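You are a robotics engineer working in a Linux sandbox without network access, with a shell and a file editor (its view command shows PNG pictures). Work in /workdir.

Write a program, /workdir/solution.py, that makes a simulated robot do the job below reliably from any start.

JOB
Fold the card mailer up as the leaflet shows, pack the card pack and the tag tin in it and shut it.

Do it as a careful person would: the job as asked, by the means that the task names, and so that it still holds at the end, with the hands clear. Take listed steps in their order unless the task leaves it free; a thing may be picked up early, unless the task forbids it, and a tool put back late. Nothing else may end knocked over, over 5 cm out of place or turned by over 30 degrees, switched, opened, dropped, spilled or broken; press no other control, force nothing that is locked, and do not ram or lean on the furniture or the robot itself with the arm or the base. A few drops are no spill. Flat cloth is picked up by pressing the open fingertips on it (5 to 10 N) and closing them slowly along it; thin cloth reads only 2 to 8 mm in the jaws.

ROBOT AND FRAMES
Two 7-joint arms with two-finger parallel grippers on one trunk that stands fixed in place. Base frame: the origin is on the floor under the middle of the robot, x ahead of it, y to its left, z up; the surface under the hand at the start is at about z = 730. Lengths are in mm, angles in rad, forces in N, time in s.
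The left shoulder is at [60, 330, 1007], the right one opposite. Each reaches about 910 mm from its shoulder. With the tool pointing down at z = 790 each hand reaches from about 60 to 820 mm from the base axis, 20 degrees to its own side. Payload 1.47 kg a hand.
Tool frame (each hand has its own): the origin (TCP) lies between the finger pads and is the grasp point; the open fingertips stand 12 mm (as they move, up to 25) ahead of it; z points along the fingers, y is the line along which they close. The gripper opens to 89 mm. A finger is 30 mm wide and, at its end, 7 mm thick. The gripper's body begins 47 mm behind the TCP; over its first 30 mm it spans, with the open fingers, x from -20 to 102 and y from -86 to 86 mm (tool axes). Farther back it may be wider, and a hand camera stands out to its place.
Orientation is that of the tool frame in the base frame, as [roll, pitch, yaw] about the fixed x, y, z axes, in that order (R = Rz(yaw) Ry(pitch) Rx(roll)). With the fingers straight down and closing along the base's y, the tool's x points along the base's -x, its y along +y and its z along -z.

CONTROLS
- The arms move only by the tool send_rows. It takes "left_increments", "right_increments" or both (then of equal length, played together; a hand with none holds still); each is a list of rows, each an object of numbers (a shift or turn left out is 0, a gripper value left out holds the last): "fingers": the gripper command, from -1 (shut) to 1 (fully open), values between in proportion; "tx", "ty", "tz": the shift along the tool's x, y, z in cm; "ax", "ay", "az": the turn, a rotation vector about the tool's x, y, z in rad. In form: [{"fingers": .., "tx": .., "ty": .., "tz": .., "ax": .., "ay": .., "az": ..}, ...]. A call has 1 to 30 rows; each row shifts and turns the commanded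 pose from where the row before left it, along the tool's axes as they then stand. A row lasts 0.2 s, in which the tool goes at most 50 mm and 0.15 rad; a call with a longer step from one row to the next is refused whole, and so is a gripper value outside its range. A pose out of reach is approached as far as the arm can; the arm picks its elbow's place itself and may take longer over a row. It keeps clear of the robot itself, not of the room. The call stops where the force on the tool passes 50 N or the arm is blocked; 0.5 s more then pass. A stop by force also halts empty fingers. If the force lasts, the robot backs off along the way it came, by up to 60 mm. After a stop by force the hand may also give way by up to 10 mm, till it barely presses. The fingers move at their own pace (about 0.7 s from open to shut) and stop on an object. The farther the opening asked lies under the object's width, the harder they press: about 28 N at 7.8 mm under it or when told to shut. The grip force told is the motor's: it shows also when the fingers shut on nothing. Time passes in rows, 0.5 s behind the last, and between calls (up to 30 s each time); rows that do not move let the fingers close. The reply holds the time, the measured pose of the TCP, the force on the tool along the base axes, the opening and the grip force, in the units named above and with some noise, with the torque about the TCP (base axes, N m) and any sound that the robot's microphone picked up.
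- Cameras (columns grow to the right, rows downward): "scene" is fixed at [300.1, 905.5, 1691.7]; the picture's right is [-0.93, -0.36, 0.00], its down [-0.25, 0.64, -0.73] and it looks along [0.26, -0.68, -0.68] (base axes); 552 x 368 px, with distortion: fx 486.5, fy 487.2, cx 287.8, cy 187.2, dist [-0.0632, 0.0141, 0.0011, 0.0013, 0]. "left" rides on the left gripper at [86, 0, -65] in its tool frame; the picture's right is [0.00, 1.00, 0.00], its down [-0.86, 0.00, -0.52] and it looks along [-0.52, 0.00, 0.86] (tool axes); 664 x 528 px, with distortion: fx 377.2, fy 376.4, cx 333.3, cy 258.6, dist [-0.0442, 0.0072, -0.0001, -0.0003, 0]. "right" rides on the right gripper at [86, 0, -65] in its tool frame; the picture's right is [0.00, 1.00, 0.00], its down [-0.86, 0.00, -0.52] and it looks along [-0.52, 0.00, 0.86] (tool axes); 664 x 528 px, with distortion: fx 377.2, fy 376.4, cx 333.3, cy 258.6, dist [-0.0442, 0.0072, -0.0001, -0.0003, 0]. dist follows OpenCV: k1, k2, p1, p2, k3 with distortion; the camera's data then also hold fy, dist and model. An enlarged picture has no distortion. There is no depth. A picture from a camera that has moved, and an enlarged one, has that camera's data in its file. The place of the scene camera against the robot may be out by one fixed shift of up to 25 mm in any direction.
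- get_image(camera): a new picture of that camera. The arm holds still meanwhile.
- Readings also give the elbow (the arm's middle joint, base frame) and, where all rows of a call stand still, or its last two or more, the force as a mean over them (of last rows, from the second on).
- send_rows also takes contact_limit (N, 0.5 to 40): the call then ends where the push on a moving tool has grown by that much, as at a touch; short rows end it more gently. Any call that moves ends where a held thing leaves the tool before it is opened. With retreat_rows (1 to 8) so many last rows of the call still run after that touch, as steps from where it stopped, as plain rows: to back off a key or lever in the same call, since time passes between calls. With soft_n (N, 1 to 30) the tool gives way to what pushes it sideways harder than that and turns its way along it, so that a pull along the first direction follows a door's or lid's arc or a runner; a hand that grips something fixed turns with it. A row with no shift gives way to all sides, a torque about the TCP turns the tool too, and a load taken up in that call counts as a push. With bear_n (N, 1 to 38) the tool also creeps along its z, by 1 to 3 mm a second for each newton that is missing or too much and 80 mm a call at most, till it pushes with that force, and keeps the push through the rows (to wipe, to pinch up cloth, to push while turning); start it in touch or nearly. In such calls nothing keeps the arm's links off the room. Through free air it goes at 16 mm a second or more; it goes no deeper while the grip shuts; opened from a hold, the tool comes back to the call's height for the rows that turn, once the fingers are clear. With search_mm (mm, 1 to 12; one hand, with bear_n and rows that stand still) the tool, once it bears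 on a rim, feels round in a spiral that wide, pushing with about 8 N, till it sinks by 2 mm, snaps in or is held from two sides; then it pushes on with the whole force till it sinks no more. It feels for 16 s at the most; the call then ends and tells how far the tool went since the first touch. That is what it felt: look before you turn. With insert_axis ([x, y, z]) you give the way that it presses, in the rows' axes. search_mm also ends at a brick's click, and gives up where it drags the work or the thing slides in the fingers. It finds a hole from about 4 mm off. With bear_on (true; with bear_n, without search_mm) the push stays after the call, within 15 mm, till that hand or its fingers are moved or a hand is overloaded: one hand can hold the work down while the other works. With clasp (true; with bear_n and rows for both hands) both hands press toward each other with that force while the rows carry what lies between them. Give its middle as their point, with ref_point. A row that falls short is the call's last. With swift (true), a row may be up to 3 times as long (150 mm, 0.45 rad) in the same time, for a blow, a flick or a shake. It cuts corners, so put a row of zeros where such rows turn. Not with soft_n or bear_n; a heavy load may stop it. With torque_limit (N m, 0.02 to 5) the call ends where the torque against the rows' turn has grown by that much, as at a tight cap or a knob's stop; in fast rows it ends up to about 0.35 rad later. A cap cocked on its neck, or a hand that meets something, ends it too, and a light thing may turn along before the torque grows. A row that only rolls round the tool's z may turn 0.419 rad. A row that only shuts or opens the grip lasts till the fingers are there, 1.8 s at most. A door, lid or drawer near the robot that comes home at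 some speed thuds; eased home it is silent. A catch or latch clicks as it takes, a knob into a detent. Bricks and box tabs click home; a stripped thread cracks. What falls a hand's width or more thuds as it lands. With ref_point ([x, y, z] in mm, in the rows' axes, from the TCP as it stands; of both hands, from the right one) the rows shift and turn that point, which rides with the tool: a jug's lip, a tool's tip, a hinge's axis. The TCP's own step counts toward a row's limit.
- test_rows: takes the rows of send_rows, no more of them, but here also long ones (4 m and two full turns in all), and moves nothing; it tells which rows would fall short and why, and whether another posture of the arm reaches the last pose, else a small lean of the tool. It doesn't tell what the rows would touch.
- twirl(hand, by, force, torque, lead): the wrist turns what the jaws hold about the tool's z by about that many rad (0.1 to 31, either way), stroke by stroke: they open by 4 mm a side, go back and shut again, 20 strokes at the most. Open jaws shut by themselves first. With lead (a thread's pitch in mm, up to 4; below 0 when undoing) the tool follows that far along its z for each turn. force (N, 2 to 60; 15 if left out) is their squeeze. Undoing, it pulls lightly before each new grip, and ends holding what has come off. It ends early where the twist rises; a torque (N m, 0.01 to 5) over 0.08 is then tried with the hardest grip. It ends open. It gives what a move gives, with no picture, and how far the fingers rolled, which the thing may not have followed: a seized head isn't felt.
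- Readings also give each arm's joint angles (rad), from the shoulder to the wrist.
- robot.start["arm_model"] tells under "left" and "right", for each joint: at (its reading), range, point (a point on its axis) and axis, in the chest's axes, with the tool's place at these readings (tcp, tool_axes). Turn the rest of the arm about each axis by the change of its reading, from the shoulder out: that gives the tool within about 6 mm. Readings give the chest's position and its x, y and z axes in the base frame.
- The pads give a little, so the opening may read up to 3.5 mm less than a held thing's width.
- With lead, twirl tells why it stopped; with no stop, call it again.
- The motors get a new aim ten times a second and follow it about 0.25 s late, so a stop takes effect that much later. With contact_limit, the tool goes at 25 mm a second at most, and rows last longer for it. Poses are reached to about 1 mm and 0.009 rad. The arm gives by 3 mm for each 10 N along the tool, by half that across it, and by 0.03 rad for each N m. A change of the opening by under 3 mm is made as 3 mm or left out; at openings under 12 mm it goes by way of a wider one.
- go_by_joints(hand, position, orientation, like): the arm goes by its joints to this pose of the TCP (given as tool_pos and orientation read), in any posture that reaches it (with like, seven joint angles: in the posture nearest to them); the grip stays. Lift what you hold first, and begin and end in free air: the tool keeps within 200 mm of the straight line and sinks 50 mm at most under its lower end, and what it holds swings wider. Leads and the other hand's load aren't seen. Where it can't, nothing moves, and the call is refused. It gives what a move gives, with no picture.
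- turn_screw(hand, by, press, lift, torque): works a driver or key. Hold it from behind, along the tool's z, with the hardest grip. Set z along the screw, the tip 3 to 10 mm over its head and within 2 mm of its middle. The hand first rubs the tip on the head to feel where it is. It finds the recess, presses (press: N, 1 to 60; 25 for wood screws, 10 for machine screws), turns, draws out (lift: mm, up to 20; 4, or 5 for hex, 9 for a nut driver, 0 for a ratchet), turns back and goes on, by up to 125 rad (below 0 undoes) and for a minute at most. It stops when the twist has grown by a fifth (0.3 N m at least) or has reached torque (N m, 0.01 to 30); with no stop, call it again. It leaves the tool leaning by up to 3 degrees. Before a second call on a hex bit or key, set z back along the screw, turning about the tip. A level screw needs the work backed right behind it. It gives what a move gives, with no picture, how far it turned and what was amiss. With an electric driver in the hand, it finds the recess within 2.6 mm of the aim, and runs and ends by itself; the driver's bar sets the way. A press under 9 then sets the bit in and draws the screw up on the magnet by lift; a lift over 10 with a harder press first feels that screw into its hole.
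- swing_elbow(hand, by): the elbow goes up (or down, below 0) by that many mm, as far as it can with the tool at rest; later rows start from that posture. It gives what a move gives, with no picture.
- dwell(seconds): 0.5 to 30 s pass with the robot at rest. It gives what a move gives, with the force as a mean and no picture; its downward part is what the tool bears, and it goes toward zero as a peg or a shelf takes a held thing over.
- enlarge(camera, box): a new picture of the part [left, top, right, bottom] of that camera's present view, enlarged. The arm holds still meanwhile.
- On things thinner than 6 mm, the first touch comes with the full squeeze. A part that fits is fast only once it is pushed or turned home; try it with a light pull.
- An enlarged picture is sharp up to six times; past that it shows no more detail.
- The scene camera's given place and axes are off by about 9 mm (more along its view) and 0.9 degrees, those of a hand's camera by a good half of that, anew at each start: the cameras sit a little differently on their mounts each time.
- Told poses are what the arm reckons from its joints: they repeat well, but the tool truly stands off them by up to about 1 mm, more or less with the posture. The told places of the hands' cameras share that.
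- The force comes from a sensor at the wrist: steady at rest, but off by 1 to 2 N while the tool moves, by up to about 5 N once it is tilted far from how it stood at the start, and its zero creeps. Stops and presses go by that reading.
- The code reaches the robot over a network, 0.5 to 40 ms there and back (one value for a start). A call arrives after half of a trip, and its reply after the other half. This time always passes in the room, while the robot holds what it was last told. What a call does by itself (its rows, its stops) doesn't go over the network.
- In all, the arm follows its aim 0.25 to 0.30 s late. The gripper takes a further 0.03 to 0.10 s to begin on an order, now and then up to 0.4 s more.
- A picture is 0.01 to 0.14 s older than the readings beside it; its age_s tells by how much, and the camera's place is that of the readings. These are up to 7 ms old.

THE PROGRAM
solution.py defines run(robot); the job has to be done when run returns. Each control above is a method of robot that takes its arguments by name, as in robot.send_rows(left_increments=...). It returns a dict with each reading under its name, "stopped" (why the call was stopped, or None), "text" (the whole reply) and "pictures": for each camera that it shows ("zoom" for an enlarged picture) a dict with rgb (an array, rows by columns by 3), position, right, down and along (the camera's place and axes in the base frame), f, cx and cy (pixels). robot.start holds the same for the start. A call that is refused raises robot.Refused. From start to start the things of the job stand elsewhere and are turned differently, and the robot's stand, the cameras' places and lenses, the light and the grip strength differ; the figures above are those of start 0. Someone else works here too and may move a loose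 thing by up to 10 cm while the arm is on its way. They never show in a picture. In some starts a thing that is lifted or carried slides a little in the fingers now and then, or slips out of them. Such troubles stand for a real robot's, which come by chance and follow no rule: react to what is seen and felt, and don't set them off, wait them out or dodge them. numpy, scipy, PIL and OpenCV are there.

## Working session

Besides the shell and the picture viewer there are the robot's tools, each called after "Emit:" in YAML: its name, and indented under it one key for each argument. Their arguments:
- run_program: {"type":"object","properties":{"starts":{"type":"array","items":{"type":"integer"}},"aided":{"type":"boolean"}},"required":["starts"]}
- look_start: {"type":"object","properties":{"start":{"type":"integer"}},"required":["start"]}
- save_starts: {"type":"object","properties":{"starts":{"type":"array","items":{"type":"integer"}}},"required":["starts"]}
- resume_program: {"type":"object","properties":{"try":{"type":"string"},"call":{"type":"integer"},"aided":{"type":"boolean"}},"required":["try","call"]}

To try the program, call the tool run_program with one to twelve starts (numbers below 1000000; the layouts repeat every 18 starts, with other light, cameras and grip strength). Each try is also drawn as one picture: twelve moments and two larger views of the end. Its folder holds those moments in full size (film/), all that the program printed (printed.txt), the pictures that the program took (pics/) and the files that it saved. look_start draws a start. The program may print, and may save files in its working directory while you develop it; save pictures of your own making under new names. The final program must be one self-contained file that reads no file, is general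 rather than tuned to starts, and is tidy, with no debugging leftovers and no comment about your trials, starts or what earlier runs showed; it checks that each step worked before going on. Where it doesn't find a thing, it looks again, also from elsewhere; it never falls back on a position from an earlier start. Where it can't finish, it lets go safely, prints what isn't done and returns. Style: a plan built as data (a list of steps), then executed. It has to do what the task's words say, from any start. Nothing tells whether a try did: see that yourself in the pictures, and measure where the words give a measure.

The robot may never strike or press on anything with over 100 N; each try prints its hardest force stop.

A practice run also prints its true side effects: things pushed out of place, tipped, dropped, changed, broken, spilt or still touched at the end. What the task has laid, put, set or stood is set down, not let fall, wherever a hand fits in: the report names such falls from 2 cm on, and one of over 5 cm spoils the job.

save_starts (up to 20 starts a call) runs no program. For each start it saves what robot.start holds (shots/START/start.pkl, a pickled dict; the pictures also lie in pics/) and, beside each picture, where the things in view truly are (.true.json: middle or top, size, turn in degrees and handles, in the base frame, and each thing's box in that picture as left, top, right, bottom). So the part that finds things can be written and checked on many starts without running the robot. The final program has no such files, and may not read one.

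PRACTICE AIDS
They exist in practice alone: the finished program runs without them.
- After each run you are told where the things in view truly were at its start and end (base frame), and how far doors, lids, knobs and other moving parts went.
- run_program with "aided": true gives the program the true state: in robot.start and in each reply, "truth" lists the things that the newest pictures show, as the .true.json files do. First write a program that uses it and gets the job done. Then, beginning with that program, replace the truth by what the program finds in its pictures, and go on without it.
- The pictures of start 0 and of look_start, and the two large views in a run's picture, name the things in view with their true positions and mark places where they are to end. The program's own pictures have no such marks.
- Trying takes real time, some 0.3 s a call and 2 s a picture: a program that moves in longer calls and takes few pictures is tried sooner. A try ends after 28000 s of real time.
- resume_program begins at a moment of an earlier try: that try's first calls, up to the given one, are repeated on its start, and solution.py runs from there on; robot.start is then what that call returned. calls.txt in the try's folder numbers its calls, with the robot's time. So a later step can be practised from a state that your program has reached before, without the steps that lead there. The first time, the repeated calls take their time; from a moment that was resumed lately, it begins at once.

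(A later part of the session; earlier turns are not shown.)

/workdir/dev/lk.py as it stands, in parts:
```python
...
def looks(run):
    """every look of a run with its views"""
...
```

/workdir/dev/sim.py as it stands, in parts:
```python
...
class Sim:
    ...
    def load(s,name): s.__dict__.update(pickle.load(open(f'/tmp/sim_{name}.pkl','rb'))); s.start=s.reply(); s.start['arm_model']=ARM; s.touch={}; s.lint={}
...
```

Emit:
run_program:
  starts: [9034,9007]
  aided: true

```text
start 9034: the program ran to its end; ended at 864 s after 518 calls; force stops 0; side effects: none; picture: runs/048_start9034/film.png
truly, at the start (base frame, mm): card mailer middle [482.0, 66.0, 731.0], turned -96.0 degrees; card pack middle [598.0, 388.0, 739.0], turned -116.0 degrees; card mailer inside top [486.0, 66.0, 733.0], turned -96.0 degrees; tag tin middle [616.0, -249.0, 739.0], turned -62.0 degrees; card mailer left wall top middle [499.0, 235.0, 731.0], turned to 0.0 degrees (shut 90.0, open 0.0); card mailer left inner wall middle [502.0, 269.0, 731.0], turned to 0.0 degrees (shut 90.0, open 0.0); card mailer left outer wall middle [495.0, 200.0, 731.0], turned to 0.0 degrees (shut 90.0, open 0.0); card mailer left front ear middle [403.0, 202.0, 731.0], turned to -0.0 degrees (shut 90.0, open 0.0); card mailer left back ear middle [586.0, 184.0, 731.0], turned to 0.0 degrees (shut 90.0, open 0.0); card mailer front wall middle [390.0, 75.0, 731.0], turned to 0.0 degrees (shut 90.0, open 0.0); card mailer right front ear middle [379.0, -52.0, 731.0], turned to -0.0 degrees (shut 90.0, open 0.0); card mailer right wall top middle [466.0, -103.0, 731.0], turned to 0.0 degrees (shut 90.0, open 0.0); card mailer right outer wall middle [469.0, -68.0, 731.0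], turned to 0.0 degrees (shut 90.0, open 0.0); card mailer right inner wall middle [463.0, -137.0, 731.0], turned to 0.0 degrees (shut 90.0, open 0.0); card mailer back wall middle [575.0, 57.0, 731.0], turned to -0.0 degrees (shut 90.0, open 0.0); card mailer left lid wing middle [678.0, 163.0, 731.0], turned to 0.0 degrees (shut 90.0, open 0.0)
truly, at the end (base frame, mm): card mailer right wall top middle [433.0, -74.0, 795.0], turned to 82.4 degrees (shut 90.0, open 0.0); card mailer left wall top middle [433.0, 126.0, 795.0], turned to 82.4 degrees (shut 90.0, open 0.0); card mailer right front ear middle [398.0, -74.0, 762.0], turned to 89.5 degrees (shut 90.0, open 0.0); card mailer left front ear middle [399.0, 126.0, 762.0], turned to 89.5 degrees (shut 90.0, open 0.0); card mailer right lid wing middle [433.0, -66.0, 769.0], turned to 89.1 degrees (shut 90.0, open 0.0); card mailer left lid wing middle [433.0, 118.0, 769.0], turned to 89.1 degrees (shut 90.0, open 0.0); card mailer right outer wall middle [433.0, -78.0, 763.0], turned to 89.6 degrees (shut 90.0, open 0.0); card mailer right inner wall middle [433.0, -70.0, 764.0], turned to 96.9 degrees (shut 90.0, open 0.0); card mailer left outer wall middle [433.0, 130.0, 763.0], turned to 89.6 degrees (shut 90.0, open 0.0); card mailer left inner wall middle [433.0, 122.0, 764.0], turned to 96.9 degrees (shut 90.0, open 0.0); card mailer lid middle [433.0, 26.0, 792.0], turned to 91.0 degrees (shut 90.0, open 0.0); card mailer front wall middle [371.0, 26.0, 763.0], turned to 89.2 degrees (shut 90.0, open 0.0); card mailer tuck flap middle [374.0, 26.0, 762.0], turned to 88.6 degrees (shut 90.0, open 0.0); card mailer back wall middle [494.0, 26.0, 763.0], turned to 91.2 degrees (shut 90.0, open 0.0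)
truly, parts that move: card mailer left wall top turns from 90 (shut) to 0 (open) degrees: 0 at the start, -0.8 to 99.6 on the way, 82.4 at the end; card mailer left inner wall turns from 90 (shut) to 0 (open) degrees: 0 at the start, 0 to 108.9 on the way, 96.9 at the end; card mailer left outer wall turns from 90 (shut) to 0 (open) degrees: 0 at the start, -1 to 90.4 on the way, 89.6 at the end; card mailer left front ear turns from 90 (shut) to 0 (open) degrees: -0 at the start, -20.3 to 171.6 on the way, 89.5 at the end; card mailer left back ear turns from 90 (shut) to 0 (open) degrees: 0 at the start, -77.9 to 171.3 on the way, 89.6 at the end; card mailer front wall turns from 90 (shut) to 0 (open) degrees: 0 at the start, -3.8 to 145.8 on the way, 89.2 at the end; card mailer right front ear turns from 90 (shut) to 0 (open) degrees: -0 at the start, -20.3 to 172 on the way, 89.5 at the end; card mailer right wall top turns from 90 (shut) to 0 (open) degrees: 0 at the start, -0.8 to 99.1 on the way, 82.4 at the end
The mailer is folded, packed and shut.

start 9007: the program ran to its end; ended at 825 s after 470 calls; force stops 0; side effects: none; picture: runs/048_start9007/film.png
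truly, at the start (base frame, mm): card mailer middle [446.0, 112.0, 731.0], turned -118.0 degrees; card pack middle [486.0, 425.0, 739.0], turned -139.0 degrees; card mailer inside top [449.0, 110.0, 733.0], turned -118.0 degrees; tag tin middle [549.0, -181.0, 739.0], turned -90.0 degrees; leaf pane middle [493.0, 692.0, 739.0], turned -94.0 degrees; leaf pane middle [496.0, 608.0, 739.0], turned 0.0 degrees
truly, at the end (base frame, mm): card mailer right wall top middle [427.0, -7.0, 795.0], turned to 81.6 degrees (shut 90.0, open 0.0); card mailer left wall top middle [427.0, 194.0, 795.0], turned to 81.9 degrees (shut 90.0, open 0.0); card mailer right front ear middle [392.0, -7.0, 762.0], turned to 89.5 degrees (shut 90.0, open 0.0); card mailer left front ear middle [393.0, 194.0, 762.0], turned to 89.5 degrees (shut 90.0, open 0.0); card mailer right lid wing middle [427.0, 2.0, 769.0], turned to 90.2 degrees (shut 90.0, open 0.0); card mailer left lid wing middle [427.0, 186.0, 769.0], turned to 89.1 degrees (shut 90.0, open 0.0); card mailer right inner wall middle [427.0, -3.0, 764.0], turned to 97.7 degrees (shut 90.0, open 0.0); card mailer right outer wall middle [427.0, -10.0, 763.0], turned to 89.6 degrees (shut 90.0, open 0.0); card mailer left outer wall middle [427.0, 197.0, 763.0], turned to 89.6 degrees (shut 90.0, open 0.0); card mailer left inner wall middle [427.0, 190.0, 764.0], turned to 97.4 degrees (shut 90.0, open 0.0); card mailer lid middle [427.0, 94.0, 792.0], turned to 91.1 degrees (shut 90.0, open 0.0); card mailer front wall middle [365.0, 94.0, 763.0], turned to 89.2 degrees (shut 90.0, open 0.0); card mailer tuck flap middle [368.0, 94.0, 762.0], turned to 88.5 degrees (shut 90.0, open 0.0); card mailer back wall middle [488.0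, 93.0, 763.0], turned to 91.1 degrees (shut 90.0, open 0.0)
truly, parts that move: card mailer right inner wall turns from 90 (shut) to 0 (open) degrees: 0 at the start, 0 to 108.8 on the way, 97.7 at the end; card mailer right wall top turns from 90 (shut) to 0 (open) degrees: 0 at the start, -0.8 to 99 on the way, 81.6 at the end; card mailer right outer wall turns from 90 (shut) to 0 (open) degrees: 0 at the start, 0 to 90.4 on the way, 89.6 at the end; card mailer right back ear turns from 90 (shut) to 0 (open) degrees: 0 at the start, -78.7 to 172 on the way, 89.6 at the end; card mailer right front ear turns from 90 (shut) to 0 (open) degrees: -0 at the start, -26.7 to 172 on the way, 89.5 at the end; card mailer right lid wing turns from 90 (shut) to 0 (open) degrees: 0 at the start, -12.7 to 169.8 on the way, 90.2 at the end; card mailer front wall turns from 90 (shut) to 0 (open) degrees: 0 at the start, -4.3 to 148.4 on the way, 89.2 at the end; card mailer left front ear turns from 90 (shut) to 0 (open) degrees: -0 at the start, -26.7 to 172 on the way, 89.5 at the end
The mailer is folded, packed and shut.
```

```bash
cd /workdir; dev/mk final; python3 - <<'E'
import glob,re,collections,numpy as np
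mx=collections.defaultdict(list)
for f in glob.glob('runs/04[168]_start*/log.txt'):
    m=collections.defaultdict(float)
    for l in open(f):
        w=l.split()
        if w[0]=='LOOK': continue
        for h,a,b,c in re.findall(r' ([lr])(-?\d+),(-?\d+),(-?\d+)',l):
            k=w[1].split(':')[0]+' '+h; m[k]=max(m[k],np.linalg.norm([float(a),float(b),float(c)]))
    for k,v in m.items(): mx[k].append(round(v))
for k,v in mx.items():
    if max(v)>25: print(k,sorted(v))
E
grep LOOK runs/048_start9034/log.txt | cut -c1-70 | head -16;  awk '{printf "%s:%s%s ", $1, $2-p, substr($4,1,2); p=$2}' runs/047_start9034/calls.txt | tr ' ' '\n' | sed -n 8,170p | sed -E 's/(\.[0-9])[0-9]*/\1/; s/se$//' | tr '\n' ' '
```

```text
lift_back l [30, 30, 32, 32, 32, 32, 32, 32, 32, 33, 33, 34, 35]
lift_front l [30, 31, 31, 31, 31, 31, 32, 32, 32, 32, 32, 32, 34]
hold_side l [37, 37, 37, 38, 38, 38, 38, 38, 38, 38, 38, 38, 38]
crease_back l [36, 37, 37, 37, 37, 37, 37, 37, 37, 38, 38, 38, 38]
press_over l [36, 36, 36, 36, 37, 37, 37, 37, 37, 38, 38, 38, 38]
press_over r [32, 32, 33, 33, 33, 33, 33, 34, 35, 35, 36, 36, 39]
crease_front l [35, 36, 36, 37, 37, 37, 37, 37, 38, 38, 38, 38, 38]
fold_ear l [35, 36, 37, 37, 37, 37, 38, 38, 38, 38, 38, 38, 39]
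fold_ear r [36, 36, 36, 37, 37, 37, 38, 38, 38, 38, 38, 38, 39]
hold_side r [36, 36, 36, 37, 37, 37, 37, 38, 38, 38, 38, 39, 40]
raise_side r [3, 3, 3, 3, 4, 4, 6, 8, 29]
shut_lid l [33, 33, 33, 34, 34, 34, 35, 36]
tuck_in l [32, 33, 33, 34, 34]
LOOK 18 408,56,-91  s0.99 
LOOK 26 444,56,-90  s0.99 
LOOK 34 427,57,-90  s1.00 
LOOK 61 425,60,-90 d=0,-1,0 s0.96 bw=56/55
LOOK 89 424,26,-90 d=0,-1,0 s0.96 fw=35/34
LOOK 126 421,26,-91 d=0,-1,0 s0.98 bw=96/95
LOOK 157 426,26,-90 d=0,-1,1 s0.96 fw=83/84
LOOK 181 427,27,-89 d=1,-2,0 s0.93 rbe=88/88
LOOK 204 426,26,-89 d=0,-1,0 s0.96 rfe=86/88
LOOK 227 426,26,-90 d=0,-1,1 s0.96 lbe=88/88
LOOK 249 426,27,-90 d=1,-1,0 s0.88 lfe=86/87
LOOK 293 427,28,-90 d=0,-2,0 s0.95 row=90/90
LOOK 339 431,28,-89 d=0,-2,-1 s0.86 low=0/0
LOOK 345 431,28,-90 d=0,-2,0 s0.91 low=0/0
LOOK 391 432,26,-90 d=0,-2,0 s0.97 low=90/90
LOOK 408 432,27,-90 d=1,-2,0 s0.85 
8:4.4go 9:0ge 10:0ge 11:3.6 12:1.4 13:4.7 14:0.9 15:1.1 16:2.3 17:0ge 18:0ge 19:3.9 20:1.4 21:1.7 22:1.5 23:1.1 24:2.1 25:0ge 26:0ge 27:4.7 28:1.3 29:2.3 30:0.8 31:1.1 32:1.3 33:0ge 34:0ge 35:4.3 36:1.3 37:2.3 38:0.7 39:1.2 40:1.5 41:0ge 42:0ge 43:4.1go 44:1.4 45:2.6go 46:1 47:1.4 48:1.1 49:1.1 50:1.7 51:0.8 52:1.1 53:0.9 54:0.9 55:0.8 56:0.7 57:0.7 58:0.7 59:6.6 60:1.5 61:2.9 62:1.3 63:1.9 64:2.8go 65:2.7 66:1.9 67:5.8go 68:0ge 69:0ge 70:5.8go 71:1.2 72:1.1 73:0.9 74:0.9 75:0.8 76:0.7 77:0.7 78:0.7 79:1.3 80:4go 81:1.7go 82:1 83:0.7 84:1.5 85:0.7 86:5.1 87:1.8 88:1.5 89:0.9 90:2.1 91:1.6 92:2.5go 93:1.7 94:1.1 95:2.7go 96:0ge 97:0ge 98:3.8 99:1.8go 100:0.9 101:1.1 102:1.5 103:0.7 104:0.7 105:0.7 106:0.8 107:2.8go 108:2.9 109:2.3 110:0.9 111:1 112:0.9 113:0.9 114:0.7 115:0.7 116:1 117:0.7 118:0.7 119:0.9 120:0.8 121:0.7 122:0.7 123:1.5 124:4.3 125:0.9 126:0.9 127:1.5 128:1.3 129:2go 130:2.9 131:1.8go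 132:0ge 133:0ge 134:5.8 135:1.6go 136:0.9go 137:1.1 138:1.7 139:1.4 140:0.7 141:0.7 142:0.8 143:0.9 144:4.2go 145:4.1 146:0.9 147:0.9 148:0.9 149:1.5 150:0.9 151:0.9 152:1.6 153:0.7 154:3.3 155:0.9 156:0.8 157:1.5 158:1.6 159:1.9go 160:1.5 161:1.2 162:2.6go 163:0ge 164:0ge 165:4 166:1.9go 167:1.7go 168:1 169:1.1 170:1.5 
```

```bash
cd /workdir; dev/lg 048_start9034 294 339; echo; dev/lg 048_start9034 360 382
```

```text
294 hold_front:1042 sr d=0,-2,0 
295 hold_front:1042 gr d=0,-2,0 
296 hold_front:1043 sr d=0,-2,0 
298 hold_front:1045 sr d=2,0,0 
299 set_lid:1068 sl d=2,0,0 
300 set_lid:1068 gl d=2,0,0 
301 set_lid:1068 gl d=2,-1,0 
302 set_lid:1069 sl d=2,-1,0 
303 pinch:1048 sl d=1,-1,0 llw=-2 rw2.8 
304 set_lid:1071 sl d=1,0,1 t1 llw=-13 l3,-1,-1 rw3.2 
305 let_go:1053 sl d=2,0,0 llw=-9 
306 let_go:1054 sl d=2,0,0 
307 set_lid:1073 sl d=2,-1,0 
308 raise_side:1089 sl d=2,0,0 
309 raise_side:1089 gl d=2,0,0 
310 raise_side:1090 sl d=2,0,0 
311 raise_side:1093 sr d=7,-1,0 
312 raise_side:1094 sl d=8,-1,0 l-3,0,3 r2,0,2 
313 raise_side:1095 sr d=3,1,0 l-1,1,3 r13,-5,25 
314 raise_side:1096 sl d=2,2,0 r9,-4,24 
315 fold_side:1133 sl d=1,2,0 r7,-2,21 
316 fold_side:1133 sl d=1,2,0 t1 r7,-2,21 
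317 fold_side:1136 sl d=1,2,0 t1 r7,-2,21 
318 fold_side:1137 sl d=1,2,0 lfe=91 lbe=91 l-4,0,0 r7,-1,20 rw3.2 
319 fold_side:1143 sl d=1,2,0 t1 lfe=87 lbe=88 r6,-1,20 
320 fold_side:1144 sl d=1,2,0 t1 r6,-1,20 
321 fold_side:1145 sl d=1,2,0 t1 r6,-1,20 
322 fold_side:1145 sl d=1,2,0 t1 r6,-1,20 
323 fold_side:1145 sl d=1,2,0 t1 r6,-1,19 
324 fold_side:1145 sl d=1,2,0 t1 r6,-1,19 
325 fold_side:1145 sl d=1,2,0 t1 r6,-1,19 
326 fold_side:1145 sl d=0,2,0 t1 r6,-1,19 
327 fold_side:1145 sl d=0,2,0 r6,-1,19 
328 fold_side:1145 sl d=0,2,0 l0,0,9 r6,-1,19 
329 fold_side:1146 sl d=0,2,0 r6,-1,19 
330 fold_side:1147 sr d=0,2,0 r4,0,13 
331 let_go:1053 sr d=0,2,0 
332 let_go:1054 sr d=0,2,0 
333 look:811 sl d=0,2,0 lJ5! 
334 look:811 gl d=0,2,0 
335 look:811 sr d=0,2,0 
336 look:811 sr d=0,2,0 
337 look:811 gr d=0,2,0 
338 <genexpr>:786 gl d=0,2,0 
339 <genexpr>:786 gr d=0,2,0 
LOOK 339 431,28,-89 d=0,-2,-1 s0.86 low=0/0

360 raise_side:1089 sl d=2,0,0 
361 raise_side:1089 gl d=2,0,0 
362 raise_side:1090 sl d=2,0,0 
363 raise_side:1093 sr d=4,0,0 t8 
364 raise_side:1094 sl d=3,1,0 t9 
365 raise_side:1095 sr d=1,0,0 low=9 liw=5 lwt=5 r2,-1,4 
366 raise_side:1096 sl d=2,1,0 low=86 lfe=89 r2,0,4 
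367 fold_side:1133 sl d=3,2,0 low=90 liw=16 lwt=100 lbe=90 l0,0,3 r2,0,4 
368 fold_side:1133 sl d=2,1,0 liw=50 r2,0,4 
369 fold_side:1136 sl d=-1,0,1 liw=63 lwt=98 l5,0,-1 r-2,0,4 
370 fold_side:1137 sl d=3,1,0 liw=109 lwt=71 l-2,-1,2 r4,-2,7 lw9.2 
371 fold_side:1143 sl d=2,0,0 liw=99 lwt=80 r3,0,5 
372 fold_side:1144 sl d=2,0,0 r2,0,4 click 
373 fold_side:1145 sl d=2,0,0 r2,0,3 
374 fold_side:1145 sl d=2,0,0 l-1,-1,8 r2,0,4 
375 fold_side:1145 sl d=2,0,0 l-1,0,11 r2,0,4 
376 fold_side:1145 sl d=2,0,0 l-1,0,11 r2,0,4 
377 fold_side:1145 sl d=2,0,0 l-1,0,11 r2,0,4 
378 fold_side:1145 sl d=2,0,0 l-1,0,11 r1,0,4 
379 fold_side:1145 sl d=2,0,0 l-1,-1,13 r1,0,4 
380 fold_side:1145 sl d=2,0,0 l0,0,11 r2,0,4 
381 fold_side:1146 sl d=2,0,0 r2,-1,6 
382 fold_side:1147 sr d=2,-1,0 
```

```bash
cd /workdir; dev/lg 048_start9034 138 150; cat > solution.py <<'E'
def run(robot):
    print(robot.start["text"][:900]); print(robot.start["stopped"])
E
```

```text
138 crease_front:993 sr d=0,4,2 fw=131 l1,-2,36 r1,-4,0 lw90.0 
139 press_over:957 sr d=0,4,2 fw=135 l1,-1,36 r1,-1,5 lw90.0 
140 press_over:957 sr d=0,4,2 fw=139 lfe=-4 rfe=-4 l1,-1,36 r3,-5,8 lw90.0 
141 press_over:957 sr d=0,4,2 fw=142 lfe=-9 rfe=-9 l1,-1,36 r4,-9,8 lw90.0 
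142 press_over:957 sr d=0,4,2 fw=144 lfe=-16 rfe=-16 l1,-1,36 r3,-9,6 lw90.0 
143 press_over:957 sr d=0,4,2 l1,-1,36 r3,-6,7 lw90.0 
144 press_over:957 sr d=0,4,2 lfe=-18 rfe=-18 l1,-1,36 r2,-4,9 lw90.0 rw32.4 
145 press_over:957 sr d=0,4,2 fw=146 lfe=-20 rfe=-20 l1,-1,36 r3,-5,10 lw90.0 rw33.2 
146 press_over:959 sr d=0,4,2 fw=136 lfe=-7 rfe=-7 l-1,-1,6 r0,-1,3 stopped in row 4 (right hand): the held thing left the tool; the comma 
147 press_over:959 sr d=0,4,2 fw=132 l-1,-1,6 
148 crease_front:995 sr d=0,4,2 fw=84 l-1,0,6 
149 crease_front:996 sl d=0,4,2 
150 look:811 sl d=0,4,2 
```

Emit:
resume_program:
  try: "047_start9034"
  call: 152

```text
start 9034: the program ran to its end; ended at 235 s after 0 calls; force stops 1, the hardest at 50 N; side effects: mailer front is still touched; mailer left inner is still touched; picture: runs/049_start9034/film.png
truly, at the start (base frame, mm): card mailer middle [482.0, 66.0, 731.0], turned -96.0 degrees; card pack middle [598.0, 388.0, 739.0], turned -116.0 degrees; card mailer inside top [486.0, 66.0, 733.0], turned -96.0 degrees; tag tin middle [616.0, -249.0, 739.0], turned -62.0 degrees; card mailer left wall top middle [499.0, 235.0, 731.0], turned to 0.0 degrees (shut 90.0, open 0.0); card mailer left inner wall middle [502.0, 269.0, 731.0], turned to 0.0 degrees (shut 90.0, open 0.0); card mailer left outer wall middle [495.0, 200.0, 731.0], turned to 0.0 degrees (shut 90.0, open 0.0); card mailer left front ear middle [403.0, 202.0, 731.0], turned to -0.0 degrees (shut 90.0, open 0.0); card mailer left back ear middle [586.0, 184.0, 731.0], turned to 0.0 degrees (shut 90.0, open 0.0); card mailer front wall middle [390.0, 75.0, 731.0], turned to 0.0 degrees (shut 90.0, open 0.0); card mailer right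 front ear middle [379.0, -52.0, 731.0], turned to -0.0 degrees (shut 90.0, open 0.0); card mailer right wall top middle [466.0, -103.0, 731.0], turned to 0.0 degrees (shut 90.0, open 0.0); card mailer right outer wall middle [469.0, -68.0, 731.0], turned to 0.0 degrees (shut 90.0, open 0.0); card mailer right inner wall middle [463.0, -137.0, 731.0], turned to 0.0 degrees (shut 90.0, open 0.0); card mailer back wall middle [575.0, 57.0, 731.0], turned to -0.0 degrees (shut 90.0, open 0.0); card mailer left lid wing middle [678.0, 163.0, 731.0], turned to 0.0 degrees (shut 90.0, open 0.0)
truly, at the end (base frame, mm): card mailer middle [425.0, 27.0, 731.0], turned -89.0 degrees; card pack middle [598.0, 388.0, 739.0], turned -116.0 degrees; card mailer inside top [429.0, 27.0, 733.0], turned -89.0 degrees; tag tin middle [616.0, -249.0, 739.0], turned -62.0 degrees; card mailer left inner wall middle [420.0, 231.0, 731.0], turned to 0.7 degrees (shut 90.0, open 0.0); card mailer left wall top middle [421.0, 196.0, 732.0], turned to -0.7 degrees (shut 90.0, open 0.0); card mailer front wall middle [387.0, 26.0, 753.0], turned to 136.8 degrees (shut 90.0, open 0.0); card mailer left outer wall middle [422.0, 161.0, 732.0], turned to 0.1 degrees (shut 90.0, open 0.0); card mailer left front ear middle [380.0, 153.0, 755.0], turned to -6.9 degrees (shut 90.0, open 0.0); card mailer back wall middle [484.0, 28.0, 763.0], turned to 94.7 degrees (shut 90.0, open 0.0); card mailer lid middle [476.0, 28.0, 854.0], turned to 0.9 degrees (shut 90.0, open 0.0); card mailer left back ear middle [498.0, 150.0, 763.0], turned to -38.0 degrees (shut 90.0, open 0.0); card mailer left lid wing middle [473.0, 143.0, 855.0], turned to 0.0 degrees (shut 90.0, open 0.0); card mailer tuck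 flap middle [467.0, 28.0, 941.0], turned to -0.0 degrees (shut 90.0, open 0.0); card mailer right front ear middle [387.0, -102.0, 755.0], turned to -6.9 degrees (shut 90.0, open 0.0); card mailer right lid wing middle [475.0, -87.0, 855.0], turned to 8.5 degrees (shut 90.0, open 0.0)
truly, parts that move: card mailer left wall top turns from 90 (shut) to 0 (open) degrees: 0 at the start, -0.8 to 1.1 on the way, -0.7 at the end; card mailer left inner wall turns from 90 (shut) to 0 (open) degrees: 0 at the start, 0 to 0.9 on the way, 0.7 at the end; card mailer left outer wall turns from 90 (shut) to 0 (open) degrees: 0 at the start, -0.6 to 0.1 on the way, 0.1 at the end; card mailer left front ear turns from 90 (shut) to 0 (open) degrees: -0 at the start, -18.4 to 1.3 on the way, -6.9 at the end; card mailer left back ear turns from 90 (shut) to 0 (open) degrees: 0 at the start, -78.2 to 0.1 on the way, -38 at the end; card mailer front wall turns from 90 (shut) to 0 (open) degrees: 0 at the start, -4.2 to 145 on the way, 136.8 at the end; card mailer right front ear turns from 90 (shut) to 0 (open) degrees: -0 at the start, -18.4 to 0.1 on the way, -6.9 at the end; card mailer right wall top turns from 90 (shut) to 0 (open) degrees: 0 at the start, 0 to 0.7 on the way, 0.4 at the end
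clock: 235.4
left_tool_pos: [423.5, 228.4, 752.6]
left_orientation: [3.138, -0.7, -1.548]
left_ft_force: [-1.0, 1.4, 5.3]
left_torque: [0.02, 0.07, 0.04]
left_opening: 86.0
left_gripper_force: 2.1
left_joint angles: [-0.105, 0.269, 0.084, 2.51, 1.148, 0.759, -2.592]
left_elbow: [188.1, 339.1, 1276.1]
right_tool_pos: [406.5, 61.7, 797.8]
right_orientation: [2.821, -0.004, 1.576]
right_ft_force: [-0.5, -0.1, 3.1]
right_torque: [0.03, 0.04, 0.02]
right_opening: 26.4
right_gripper_force: 0.0
right_joint angles: [0.677, 0.354, 0.216, 2.182, -0.702, 0.501, -0.099]
right_elbow: [170.0, -227.0, 1263.9]
right joints allow a turn about the tool's z of: [4.363, -3.142]
chest position: [0.1, -0.2, 1007.0]
chest axes: [[1.0, 0.0, 0.0001], [0.0, 1.0, 0.0], [-0.0001, 0.0, 1.0]]
stops so far: 1, the hardest at 50 N
stopped in row 4 (right hand): the held thing left the tool; the commanded pose is now th
stopped in row 4 (right hand): the held thing left the tool; the commanded pose is now the measured one
```

Emit:
resume_program:
  try: "047_start9034"
  call: 122

```text
start 9034: the program ran to its end; ended at 187 s after 0 calls; force stops 1, the hardest at 50 N; side effects: mailer back is still touched; mailer left inner is still touched; picture: runs/050_start9034/film.png
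truly, at the start (base frame, mm): card mailer middle [482.0, 66.0, 731.0], turned -96.0 degrees; card pack middle [598.0, 388.0, 739.0], turned -116.0 degrees; card mailer inside top [486.0, 66.0, 733.0], turned -96.0 degrees; tag tin middle [616.0, -249.0, 739.0], turned -62.0 degrees; card mailer left wall top middle [499.0, 235.0, 731.0], turned to 0.0 degrees (shut 90.0, open 0.0); card mailer left inner wall middle [502.0, 269.0, 731.0], turned to 0.0 degrees (shut 90.0, open 0.0); card mailer left outer wall middle [495.0, 200.0, 731.0], turned to 0.0 degrees (shut 90.0, open 0.0); card mailer left front ear middle [403.0, 202.0, 731.0], turned to -0.0 degrees (shut 90.0, open 0.0); card mailer left back ear middle [586.0, 184.0, 731.0], turned to 0.0 degrees (shut 90.0, open 0.0); card mailer front wall middle [390.0, 75.0, 731.0], turned to 0.0 degrees (shut 90.0, open 0.0); card mailer right front ear middle [379.0, -52.0, 731.0], turned to -0.0 degrees (shut 90.0, open 0.0); card mailer right wall top middle [466.0, -103.0, 731.0], turned to 0.0 degrees (shut 90.0, open 0.0); card mailer right outer wall middle [469.0, -68.0, 731.0], turned to 0.0 degrees (shut 90.0, open 0.0); card mailer right inner wall middle [463.0, -137.0, 731.0], turned to 0.0 degrees (shut 90.0, open 0.0); card mailer back wall middle [575.0, 57.0, 731.0], turned to -0.0 degrees (shut 90.0, open 0.0); card mailer left lid wing middle [678.0, 163.0, 731.0], turned to 0.0 degrees (shut 90.0, open 0.0)
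truly, at the end (base frame, mm): card mailer middle [422.0, 26.0, 731.0], turned -89.0 degrees; card pack middle [598.0, 388.0, 739.0], turned -116.0 degrees; card mailer inside top [426.0, 26.0, 733.0], turned -89.0 degrees; tag tin middle [616.0, -249.0, 739.0], turned -62.0 degrees; card mailer left inner wall middle [420.0, 231.0, 731.0], turned to 0.8 degrees (shut 90.0, open 0.0); card mailer left wall top middle [420.0, 196.0, 731.0], turned to -0.8 degrees (shut 90.0, open 0.0); card mailer right back ear middle [463.0, -79.0, 766.0], turned to -78.2 degrees (shut 90.0, open 0.0); card mailer left outer wall middle [421.0, 161.0, 731.0], turned to -0.0 degrees (shut 90.0, open 0.0); card mailer right outer wall middle [423.0, -109.0, 731.0], turned to 0.0 degrees (shut 90.0, open 0.0); card mailer right lid wing middle [365.0, -89.0, 763.0], turned to 8.5 degrees (shut 90.0, open 0.0); card mailer back wall middle [453.0, 27.0, 741.0], turned to 162.9 degrees (shut 90.0, open 0.0); card mailer right wall top middle [424.0, -143.0, 732.0], turned to 0.6 degrees (shut 90.0, open 0.0); card mailer left back ear middle [462.0, 132.0, 766.0], turned to -78.2 degrees (shut 90.0, open 0.0); card mailer left lid wing middle [364.0, 141.0, 766.0], turned to 0.0 degrees (shut 90.0, open 0.0); card mailer lid middle [365.0, 26.0, 766.0], turned to 1.5 degrees (shut 90.0, open 0.0); card mailer left front ear middle [334.0, 153.0, 749.0], turned to 1.1 degrees (shut 90.0, open 0.0)
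truly, parts that move: card mailer left wall top turns from 90 (shut) to 0 (open) degrees: 0 at the start, -0.8 to 1.1 on the way, -0.8 at the end; card mailer left inner wall turns from 90 (shut) to 0 (open) degrees: 0 at the start, 0 to 0.8 on the way, 0.8 at the end; card mailer left outer wall turns from 90 (shut) to 0 (open) degrees: 0 at the start, 0 to 0.1 on the way, -0 at the end; card mailer left front ear turns from 90 (shut) to 0 (open) degrees: -0 at the start, -0 to 1.3 on the way, 1.1 at the end; card mailer left back ear turns from 90 (shut) to 0 (open) degrees: 0 at the start, -78.2 to 0.1 on the way, -78.2 at the end; card mailer front wall turns from 90 (shut) to 0 (open) degrees: 0 at the start, -4.2 to 50.9 on the way, 33.4 at the end; card mailer right front ear turns from 90 (shut) to 0 (open) degrees: -0 at the start, -0 to 0.1 on the way, 0.1 at the end; card mailer right wall top turns from 90 (shut) to 0 (open) degrees: 0 at the start, 0 to 0.7 on the way, 0.6 at the end
clock: 186.8
left_tool_pos: [421.8, 226.3, 750.6]
left_orientation: [3.141, -0.7, -1.567]
left_ft_force: [-3.6, -0.1, 34.8]
left_torque: [0.1, 0.51, 0.0]
left_opening: 89.6
left_gripper_force: 12.3
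left_joint angles: [-0.103, 0.278, 0.089, 2.506, 1.145, 0.757, -2.602]
left_elbow: [190.1, 339.1, 1274.1]
right_tool_pos: [437.7, -51.8, 773.7]
right_orientation: [-3.108, -0.241, 1.82]
right_ft_force: [8.5, -6.6, 32.8]
right_torque: [-0.34, -0.18, 0.09]
right_opening: 0.0
right_gripper_force: 22.0
right_joint angles: [0.419, 0.325, 0.15, 2.274, 0.382, 0.536, -1.592]
right_elbow: [187.0, -265.0, 1267.9]
right joints allow a turn about the tool's z of: [5.061, -2.443]
chest position: [-1.0, -0.2, 1007.0]
chest axes: [[1.0, 0.0, 0.0008], [0.0, 1.0, 0.0003], [-0.0008, -0.0003, 1.0]]
stops so far: 1, the hardest at 50 N
None
```

Emit:
resume_program:
  try: "047_start9034"
  call: 13

```text
start 9034: the program ran to its end; ended at 24 s after 0 calls; force stops 0; side effects: mailer right side is still touched; mailer left side is still touched; picture: runs/051_start9034/film.png
truly, at the start (base frame, mm): card mailer middle [482.0, 66.0, 731.0], turned -96.0 degrees; card pack middle [598.0, 388.0, 739.0], turned -116.0 degrees; card mailer inside top [486.0, 66.0, 733.0], turned -96.0 degrees; tag tin middle [616.0, -249.0, 739.0], turned -62.0 degrees; card mailer left wall top middle [499.0, 235.0, 731.0], turned to 0.0 degrees (shut 90.0, open 0.0); card mailer left inner wall middle [502.0, 269.0, 731.0], turned to 0.0 degrees (shut 90.0, open 0.0); card mailer left outer wall middle [495.0, 200.0, 731.0], turned to 0.0 degrees (shut 90.0, open 0.0); card mailer left front ear middle [403.0, 202.0, 731.0], turned to -0.0 degrees (shut 90.0, open 0.0); card mailer left back ear middle [586.0, 184.0, 731.0], turned to 0.0 degrees (shut 90.0, open 0.0); card mailer front wall middle [390.0, 75.0, 731.0], turned to 0.0 degrees (shut 90.0, open 0.0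); card mailer right front ear middle [379.0, -52.0, 731.0], turned to -0.0 degrees (shut 90.0, open 0.0); card mailer right wall top middle [466.0, -103.0, 731.0], turned to 0.0 degrees (shut 90.0, open 0.0); card mailer right outer wall middle [469.0, -68.0, 731.0], turned to 0.0 degrees (shut 90.0, open 0.0); card mailer right inner wall middle [463.0, -137.0, 731.0], turned to 0.0 degrees (shut 90.0, open 0.0); card mailer back wall middle [575.0, 57.0, 731.0], turned to -0.0 degrees (shut 90.0, open 0.0); card mailer left lid wing middle [678.0, 163.0, 731.0], turned to 0.0 degrees (shut 90.0, open 0.0)
truly, at the end (base frame, mm): card mailer middle [411.0, 55.0, 732.0], turned -91.0 degrees; card pack middle [598.0, 388.0, 739.0], turned -116.0 degrees; card mailer inside top [415.0, 55.0, 733.0], turned -91.0 degrees; tag tin middle [616.0, -249.0, 739.0], turned -62.0 degrees; card mailer right outer wall middle [410.0, -80.0, 731.0], turned to -0.1 degrees (shut 90.0, open 0.0); card mailer right wall top middle [409.0, -115.0, 731.0], turned to 0.7 degrees (shut 90.0, open 0.0); card mailer left outer wall middle [413.0, 190.0, 731.0], turned to -0.0 degrees (shut 90.0, open 0.0); card mailer left front ear middle [321.0, 184.0, 732.0], turned to 0.1 degrees (shut 90.0, open 0.0); card mailer left wall top middle [414.0, 225.0, 732.0], turned to 1.1 degrees (shut 90.0, open 0.0); card mailer right inner wall middle [409.0, -149.0, 732.0], turned to -0.0 degrees (shut 90.0, open 0.0); card mailer right front ear middle [318.0, -71.0, 732.0], turned to 0.1 degrees (shut 90.0, open 0.0); card mailer left inner wall middle [414.0, 259.0, 732.0], turned to -0.0 degrees (shut 90.0, open 0.0); card mailer right back ear middle [502.0, -73.0, 732.0], turned to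 0.0 degrees (shut 90.0, open 0.0); card mailer left back ear middle [505.0, 182.0, 732.0], turned to 0.0 degrees (shut 90.0, open 0.0); card mailer front wall middle [319.0, 56.0, 732.0], turned to 0.1 degrees (shut 90.0, open 0.0); card mailer back wall middle [505.0, 54.0, 732.0], turned to -0.0 degrees (shut 90.0, open 0.0)
truly, parts that move: card mailer left wall top turns from 90 (shut) to 0 (open) degrees: 0 at the start, 0 to 1.1 on the way, 1.1 at the end; card mailer left inner wall turns from 90 (shut) to 0 (open) degrees: 0 at the start, 0 to 0 on the way, -0 at the end; card mailer left outer wall turns from 90 (shut) to 0 (open) degrees: 0 at the start, 0 to 0 on the way, -0 at the end; card mailer left front ear turns from 90 (shut) to 0 (open) degrees: -0 at the start, -0 to 0.1 on the way, 0.1 at the end; card mailer left back ear turns from 90 (shut) to 0 (open) degrees: 0 at the start, 0 to 0 on the way, 0 at the end; card mailer front wall turns from 90 (shut) to 0 (open) degrees: 0 at the start, 0 to 0.1 on the way, 0.1 at the end; card mailer right front ear turns from 90 (shut) to 0 (open) degrees: -0 at the start, -0 to 0.1 on the way, 0.1 at the end; card mailer right wall top turns from 90 (shut) to 0 (open) degrees: 0 at the start, 0 to 0.7 on the way, 0.7 at the end
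clock: 24.3
left_tool_pos: [371.8, 181.7, 757.1]
left_orientation: [3.136, -0.019, 0.005]
left_ft_force: [6.6, 3.6, 15.1]
left_torque: [0.01, 0.02, -0.03]
left_opening: 0.0
left_gripper_force: 21.4
left_joint angles: [0.354, 0.066, 0.086, 2.716, -0.028, 0.34, 0.469]
left_elbow: [126.1, 301.1, 1296.1]
right_tool_pos: [398.0, -84.7, 757.1]
right_orientation: [-3.135, -0.013, -0.004]
right_ft_force: [5.0, -0.3, 13.9]
right_torque: [-0.02, 0.09, 0.04]
right_opening: 0.0
right_gripper_force: 22.0
right_joint angles: [0.618, 0.243, 0.009, 2.456, -0.01, 0.429, 0.639]
right_elbow: [159.0, -259.0, 1278.9]
left joints allow a turn about the tool's z of: [3.665, -2.618]
right joints allow a turn about the tool's z of: [3.142, -4.538]
chest position: [0.0, -0.2, 1007.0]
chest axes: [[1.0, 0.0, 0.0001], [0.0, 1.0, 0.0], [-0.0001, 0.0, 1.0]]
None
```

```bash
cd /workdir; cat > solution.py <<'E'
def run(robot):
    s = robot.start
    print({k: s[k] for k in ("left_ft_force", "right_ft_force", "right_tool_pos", "stopped")})
E
dev/lg 048_start9034 100 118
```

```text
100 crease_back:981 gr d=0,-1,0 l0,-4,37 lw89.6 
101 crease_back:982 sr d=0,-1,0 bw=86 l=1 rlw=8 l3,-2,33 lw89.6 
102 crease_back:983 sr d=0,-1,0 bw=131 l0,-3,33 lw89.6 
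103 press_over:957 sr d=0,-1,0 bw=135 l0,-3,34 r0,1,4 lw89.6 
104 press_over:957 sr d=0,-1,0 bw=138 lbe=-3 rbe=-3 l0,-3,34 r1,2,8 lw89.6 
105 press_over:957 sr d=0,-1,0 bw=141 lbe=-7 rbe=-7 l0,-3,34 r2,3,13 lw89.6 
106 press_over:957 sr d=0,-1,0 bw=143 lbe=-13 rbe=-13 l0,-3,34 r1,4,13 lw89.6 
107 press_over:957 sr d=0,-1,0 bw=145 lbe=-17 rbe=-17 l2,-3,34 r2,5,16 lw89.6 
108 press_over:957 sr d=0,-1,0 bw=146 lbe=-21 rbe=-21 l2,-3,34 r3,5,19 lw89.6 
109 press_over:957 sr d=0,-1,0 bw=148 lbe=-27 rbe=-27 l2,-3,34 r4,6,21 lw89.6 
110 press_over:957 sr d=0,-1,0 bw=150 lbe=-32 rbe=-32 l2,-3,34 r2,9,22 lw89.6 
111 press_over:957 sr d=0,-1,0 lbe=-37 rbe=-37 l2,-3,34 r3,8,26 lw89.6 
112 press_over:957 sr d=0,-1,0 bw=154 lbe=-44 rbe=-44 l2,-3,34 r4,7,29 lw89.6 
113 press_over:957 sr d=0,-1,0 bw=158 lbe=-60 rbe=-60 l2,-3,34 r4,11,26 lw89.6 
114 press_over:957 sr d=0,-1,0 bw=162 lbe=-74 rbe=-74 l2,-3,34 r4,8,27 lw89.6 
115 press_over:957 sr d=0,-1,0 lbe=-78 rbe=-78 l2,-3,34 r5,9,31 lw89.6 
116 press_over:959 sr d=0,-4,-1 bw=130 lbe=-38 rbe=-38 l1,-4,34 lw89.6 
117 crease_back:985 sr d=0,-4,-1 l-1,-5,35 lw90.0 
118 crease_back:986 sl d=0,-4,-1 stopped in row 3 (left hand): the held thing left the tool; the comman 
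```

Emit:
resume_program:
  try: "047_start9034"
  call: 109

```text
start 9034: the program ran to its end; ended at 176 s after 0 calls; force stops 1, the hardest at 50 N; side effects: mailer back is still touched; mailer lid is still touched; mailer left inner is still touched; picture: runs/052_start9034/film.png
truly, at the start (base frame, mm): card mailer middle [482.0, 66.0, 731.0], turned -96.0 degrees; card pack middle [598.0, 388.0, 739.0], turned -116.0 degrees; card mailer inside top [486.0, 66.0, 733.0], turned -96.0 degrees; tag tin middle [616.0, -249.0, 739.0], turned -62.0 degrees; card mailer left wall top middle [499.0, 235.0, 731.0], turned to 0.0 degrees (shut 90.0, open 0.0); card mailer left inner wall middle [502.0, 269.0, 731.0], turned to 0.0 degrees (shut 90.0, open 0.0); card mailer left outer wall middle [495.0, 200.0, 731.0], turned to 0.0 degrees (shut 90.0, open 0.0); card mailer left front ear middle [403.0, 202.0, 731.0], turned to -0.0 degrees (shut 90.0, open 0.0); card mailer left back ear middle [586.0, 184.0, 731.0], turned to 0.0 degrees (shut 90.0, open 0.0); card mailer front wall middle [390.0, 75.0, 731.0], turned to 0.0 degrees (shut 90.0, open 0.0); card mailer right front ear middle [379.0, -52.0, 731.0], turned to -0.0 degrees (shut 90.0, open 0.0); card mailer right wall top middle [466.0, -103.0, 731.0], turned to 0.0 degrees (shut 90.0, open 0.0); card mailer right outer wall middle [469.0, -68.0, 731.0], turned to 0.0 degrees (shut 90.0, open 0.0); card mailer right inner wall middle [463.0, -137.0, 731.0], turned to 0.0 degrees (shut 90.0, open 0.0); card mailer back wall middle [575.0, 57.0, 731.0], turned to -0.0 degrees (shut 90.0, open 0.0); card mailer left lid wing middle [678.0, 163.0, 731.0], turned to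 0.0 degrees (shut 90.0, open 0.0)
truly, at the end (base frame, mm): card mailer middle [422.0, 26.0, 732.0], turned -89.0 degrees; card pack middle [598.0, 388.0, 739.0], turned -116.0 degrees; tag tin middle [616.0, -249.0, 739.0], turned -62.0 degrees; card mailer left inner wall middle [420.0, 231.0, 731.0], turned to 0.8 degrees (shut 90.0, open 0.0); card mailer left wall top middle [420.0, 196.0, 731.0], turned to -0.8 degrees (shut 90.0, open 0.0); card mailer right lid wing middle [399.0, -89.0, 821.0], turned to 8.5 degrees (shut 90.0, open 0.0); card mailer left outer wall middle [421.0, 161.0, 732.0], turned to -0.0 degrees (shut 90.0, open 0.0); card mailer right back ear middle [465.0, -101.0, 754.0], turned to 0.1 degrees (shut 90.0, open 0.0); card mailer left back ear middle [462.0, 154.0, 754.0], turned to 0.1 degrees (shut 90.0, open 0.0); card mailer back wall middle [463.0, 27.0, 755.0], turned to 131.4 degrees (shut 90.0, open 0.0); card mailer lid middle [401.0, 26.0, 823.0], turned to 1.6 degrees (shut 90.0, open 0.0); card mailer right outer wall middle [424.0, -109.0, 732.0], turned to 0.0 degrees (shut 90.0, open 0.0); card mailer left front ear middle [334.0, 153.0, 749.0], turned to 1.1 degrees (shut 90.0, open 0.0); card mailer right wall top middle [424.0, -143.0, 732.0], turned to 0.6 degrees (shut 90.0, open 0.0); card mailer right front ear middle [337.0, -102.0, 748.0], turned to 0.1 degrees (shut 90.0, open 0.0); card mailer right inner wall middle [424.0, -178.0, 732.0], turned to -0.0 degrees (shut 90.0, open 0.0)
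truly, parts that move: card mailer left wall top turns from 90 (shut) to 0 (open) degrees: 0 at the start, -0.8 to 1.1 on the way, -0.8 at the end; card mailer left inner wall turns from 90 (shut) to 0 (open) degrees: 0 at the start, 0 to 0.8 on the way, 0.8 at the end; card mailer left outer wall turns from 90 (shut) to 0 (open) degrees: 0 at the start, 0 to 0.1 on the way, -0 at the end; card mailer left front ear turns from 90 (shut) to 0 (open) degrees: -0 at the start, -0 to 1.3 on the way, 1.1 at the end; card mailer left back ear turns from 90 (shut) to 0 (open) degrees: 0 at the start, 0 to 0.1 on the way, 0.1 at the end; card mailer front wall turns from 90 (shut) to 0 (open) degrees: 0 at the start, -4.2 to 50.9 on the way, 33.4 at the end; card mailer right front ear turns from 90 (shut) to 0 (open) degrees: -0 at the start, -0 to 0.1 on the way, 0.1 at the end; card mailer right wall top turns from 90 (shut) to 0 (open) degrees: 0 at the start, 0 to 0.7 on the way, 0.6 at the end
{'left_ft_force': [-3.3, -0.4, 34.3], 'right_ft_force': [2.5, 0.1, 0.8], 'right_tool_pos': [450.2, -51.5, 804.4], 'stopped': None}
```

```bash
cd /workdir; cat > solution.py <<'E'
def run(robot):
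    s = robot.start
    print({k: s[k] for k in ("left_ft_force", "right_ft_force", "left_tool_pos", "right_tool_pos", "stopped")})
E
grep -h "drag" runs/048_start9034/log.txt | sed -E 's/ +/ /g' | cut -c1-100 | sed -n 1,18p
```

```text
11 drag:849 slr d=-0,-1,-0 
12 drag:850 slr d=-0,-1,-0 l-0,-2,3 r1,-1,3 
13 drag:851 slr d=17,-70,5 l-4,5,12 r1,4,14 
14 drag:853 slr d=1,-22,-1 
15 drag:853 slr d=1,-22,-1 
16 drag:854 slr d=1,-22,-1 
19 drag:849 slr d=-0,-0,0 
20 drag:850 slr d=-0,-0,0 r1,-1,3 
21 drag:851 slr d=-1,36,1 l0,-6,14 r0,-6,13 
22 drag:853 slr d=0,14,0 
23 drag:853 slr d=0,14,0 
24 drag:854 slr d=0,14,0 
27 drag:849 slr d=0,-0,0 
28 drag:850 slr d=0,-0,0 l-1,-2,4 r2,-1,4 
29 drag:851 slr d=-1,-15,0 l-3,6,14 r3,5,14 
30 drag:853 slr d=-1,-3,0 
31 drag:853 slr d=-1,-3,0 
32 drag:854 slr d=-1,-3,0 
```

Emit:
resume_program:
  try: "047_start9034"
  call: 21

```text
start 9034: the program ran to its end; ended at 36 s after 0 calls; force stops 1, the hardest at 50 N; side effects: mailer right side is still touched; mailer left side is still touched; picture: runs/053_start9034/film.png
truly, at the start (base frame, mm): card mailer middle [482.0, 66.0, 731.0], turned -96.0 degrees; card pack middle [598.0, 388.0, 739.0], turned -116.0 degrees; card mailer inside top [486.0, 66.0, 733.0], turned -96.0 degrees; tag tin middle [616.0, -249.0, 739.0], turned -62.0 degrees; card mailer left wall top middle [499.0, 235.0, 731.0], turned to 0.0 degrees (shut 90.0, open 0.0); card mailer left inner wall middle [502.0, 269.0, 731.0], turned to 0.0 degrees (shut 90.0, open 0.0); card mailer left outer wall middle [495.0, 200.0, 731.0], turned to 0.0 degrees (shut 90.0, open 0.0); card mailer left front ear middle [403.0, 202.0, 731.0], turned to -0.0 degrees (shut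 90.0, open 0.0); card mailer left back ear middle [586.0, 184.0, 731.0], turned to 0.0 degrees (shut 90.0, open 0.0); card mailer front wall middle [390.0, 75.0, 731.0], turned to 0.0 degrees (shut 90.0, open 0.0); card mailer right front ear middle [379.0, -52.0, 731.0], turned to -0.0 degrees (shut 90.0, open 0.0); card mailer right wall top middle [466.0, -103.0, 731.0], turned to 0.0 degrees (shut 90.0, open 0.0); card mailer right outer wall middle [469.0, -68.0, 731.0], turned to 0.0 degrees (shut 90.0, open 0.0); card mailer right inner wall middle [463.0, -137.0, 731.0], turned to 0.0 degrees (shut 90.0, open 0.0); card mailer back wall middle [575.0, 57.0, 731.0], turned to -0.0 degrees (shut 90.0, open 0.0); card mailer left lid wing middle [678.0, 163.0, 731.0], turned to 0.0 degrees (shut 90.0, open 0.0)
truly, at the end (base frame, mm): card mailer middle [420.0, 56.0, 731.0], turned -90.0 degrees; card pack middle [598.0, 388.0, 739.0], turned -116.0 degrees; card mailer inside top [424.0, 56.0, 733.0], turned -90.0 degrees; tag tin middle [616.0, -249.0, 739.0], turned -62.0 degrees; card mailer right outer wall middle [420.0, -79.0, 731.0], turned to -0.0 degrees (shut 90.0, open 0.0); card mailer left outer wall middle [421.0, 191.0, 732.0], turned to 0.0 degrees (shut 90.0, open 0.0); card mailer right wall top middle [420.0, -114.0, 732.0], turned to 0.7 degrees (shut 90.0, open 0.0); card mailer left wall top middle [421.0, 226.0, 732.0], turned to 1.0 degrees (shut 90.0, open 0.0); card mailer right inner wall middle [420.0, -148.0, 732.0], turned to -0.0 degrees (shut 90.0, open 0.0); card mailer left inner wall middle [421.0, 260.0, 732.0], turned to -0.0 degrees (shut 90.0, open 0.0); card mailer right front ear middle [329.0, -71.0, 732.0], turned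 to 0.1 degrees (shut 90.0, open 0.0); card mailer left back ear middle [512.0, 183.0, 732.0], turned to 0.1 degrees (shut 90.0, open 0.0); card mailer left front ear middle [329.0, 184.0, 732.0], turned to 0.1 degrees (shut 90.0, open 0.0); card mailer right back ear middle [512.0, -71.0, 732.0], turned to 0.1 degrees (shut 90.0, open 0.0); card mailer back wall middle [514.0, 56.0, 731.0], turned to 0.0 degrees (shut 90.0, open 0.0); card mailer front wall middle [328.0, 56.0, 732.0], turned to 0.1 degrees (shut 90.0, open 0.0)
truly, parts that move: card mailer left wall top turns from 90 (shut) to 0 (open) degrees: 0 at the start, 0 to 1.1 on the way, 1 at the end; card mailer left inner wall turns from 90 (shut) to 0 (open) degrees: 0 at the start, 0 to 0 on the way, -0 at the end; card mailer left outer wall turns from 90 (shut) to 0 (open) degrees: 0 at the start, 0 to 0 on the way, 0 at the end; card mailer left front ear turns from 90 (shut) to 0 (open) degrees: -0 at the start, -0 to 0.1 on the way, 0.1 at the end; card mailer left back ear turns from 90 (shut) to 0 (open) degrees: 0 at the start, 0 to 0.1 on the way, 0.1 at the end; card mailer front wall turns from 90 (shut) to 0 (open) degrees: 0 at the start, 0 to 0.1 on the way, 0.1 at the end; card mailer right front ear turns from 90 (shut) to 0 (open) degrees: -0 at the start, -0 to 0.1 on the way, 0.1 at the end; card mailer right wall top turns from 90 (shut) to 0 (open) degrees: 0 at the start, 0 to 0.7 on the way, 0.7 at the end
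{'left_ft_force': [-0.6, 0.0, -0.1], 'right_ft_force': [0.1, -0.6, 0.9], 'left_tool_pos': [421.6, 190.0, 757.4], 'right_tool_pos': [419.0, -78.3, 757.5], 'stopped': 'stopped in row 7 (left hand): the force on the tool passed its limit at 50 N (the readings are from after the stop); the commanded pose is now the measured one'}
```

```bash
cd /workdir; dev/mk final; cat > /tmp/f.py <<'E'
import pickle,glob,numpy as np
for d in sorted(glob.glob('/workdir/runs/04[168]_start*')):
    L=pickle.load(open(d+'/looks.pkl','rb')); out=[]; prev=None
    for l in L:
        if l['changed']: break
        b,g=np.array(l['box']),np.array(l['got'][0])
        if prev is None:
            t=l['T']; prev=None
        else:
            w=np.array([1,1,2.6]); p=(b-prev); o=(g-prev); p[2]=(p[2]+180)%360-180; o[2]=(o[2]+180)%360-180; p*=w;o*=w
            out.append(f"{0.5*(o@p)/(p@p):.2f}({np.linalg.norm(p)*2:.0f})")
        prev=g
    print(d.split('/')[-1],*out, 'min off',round(min(l['got'][0][0]-l['edge']-80 for l in L if not l['changed'])))
E
python3 /tmp/f.py
```

```text
041_start0 0.50(106) 0.45(71) min off 1
041_start1 0.62(99) 0.72(29) min off -7
041_start10 0.36(109) 0.26(109) 0.27(108) 0.31(108) 0.34(107) 0.37(106) 0.68(106) 0.58(87) min off 0
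041_start2 0.44(105) 0.09(20) min off 6
041_start4 0.64(22) min off -10
041_start5 min off 2
041_start6 0.34(51) 0.19(18) min off 4
041_start8 0.69(110) 0.57(38) min off 0
046_start115 0.40(106) 0.42(38) min off 3
046_start121 0.56(107) 0.34(32) min off 4
046_start6 0.33(51) min off 6
048_start9007 0.32(106) 0.30(70) 0.21(29) min off 6
048_start9034 0.82(44) 0.62(29) min off -22
```

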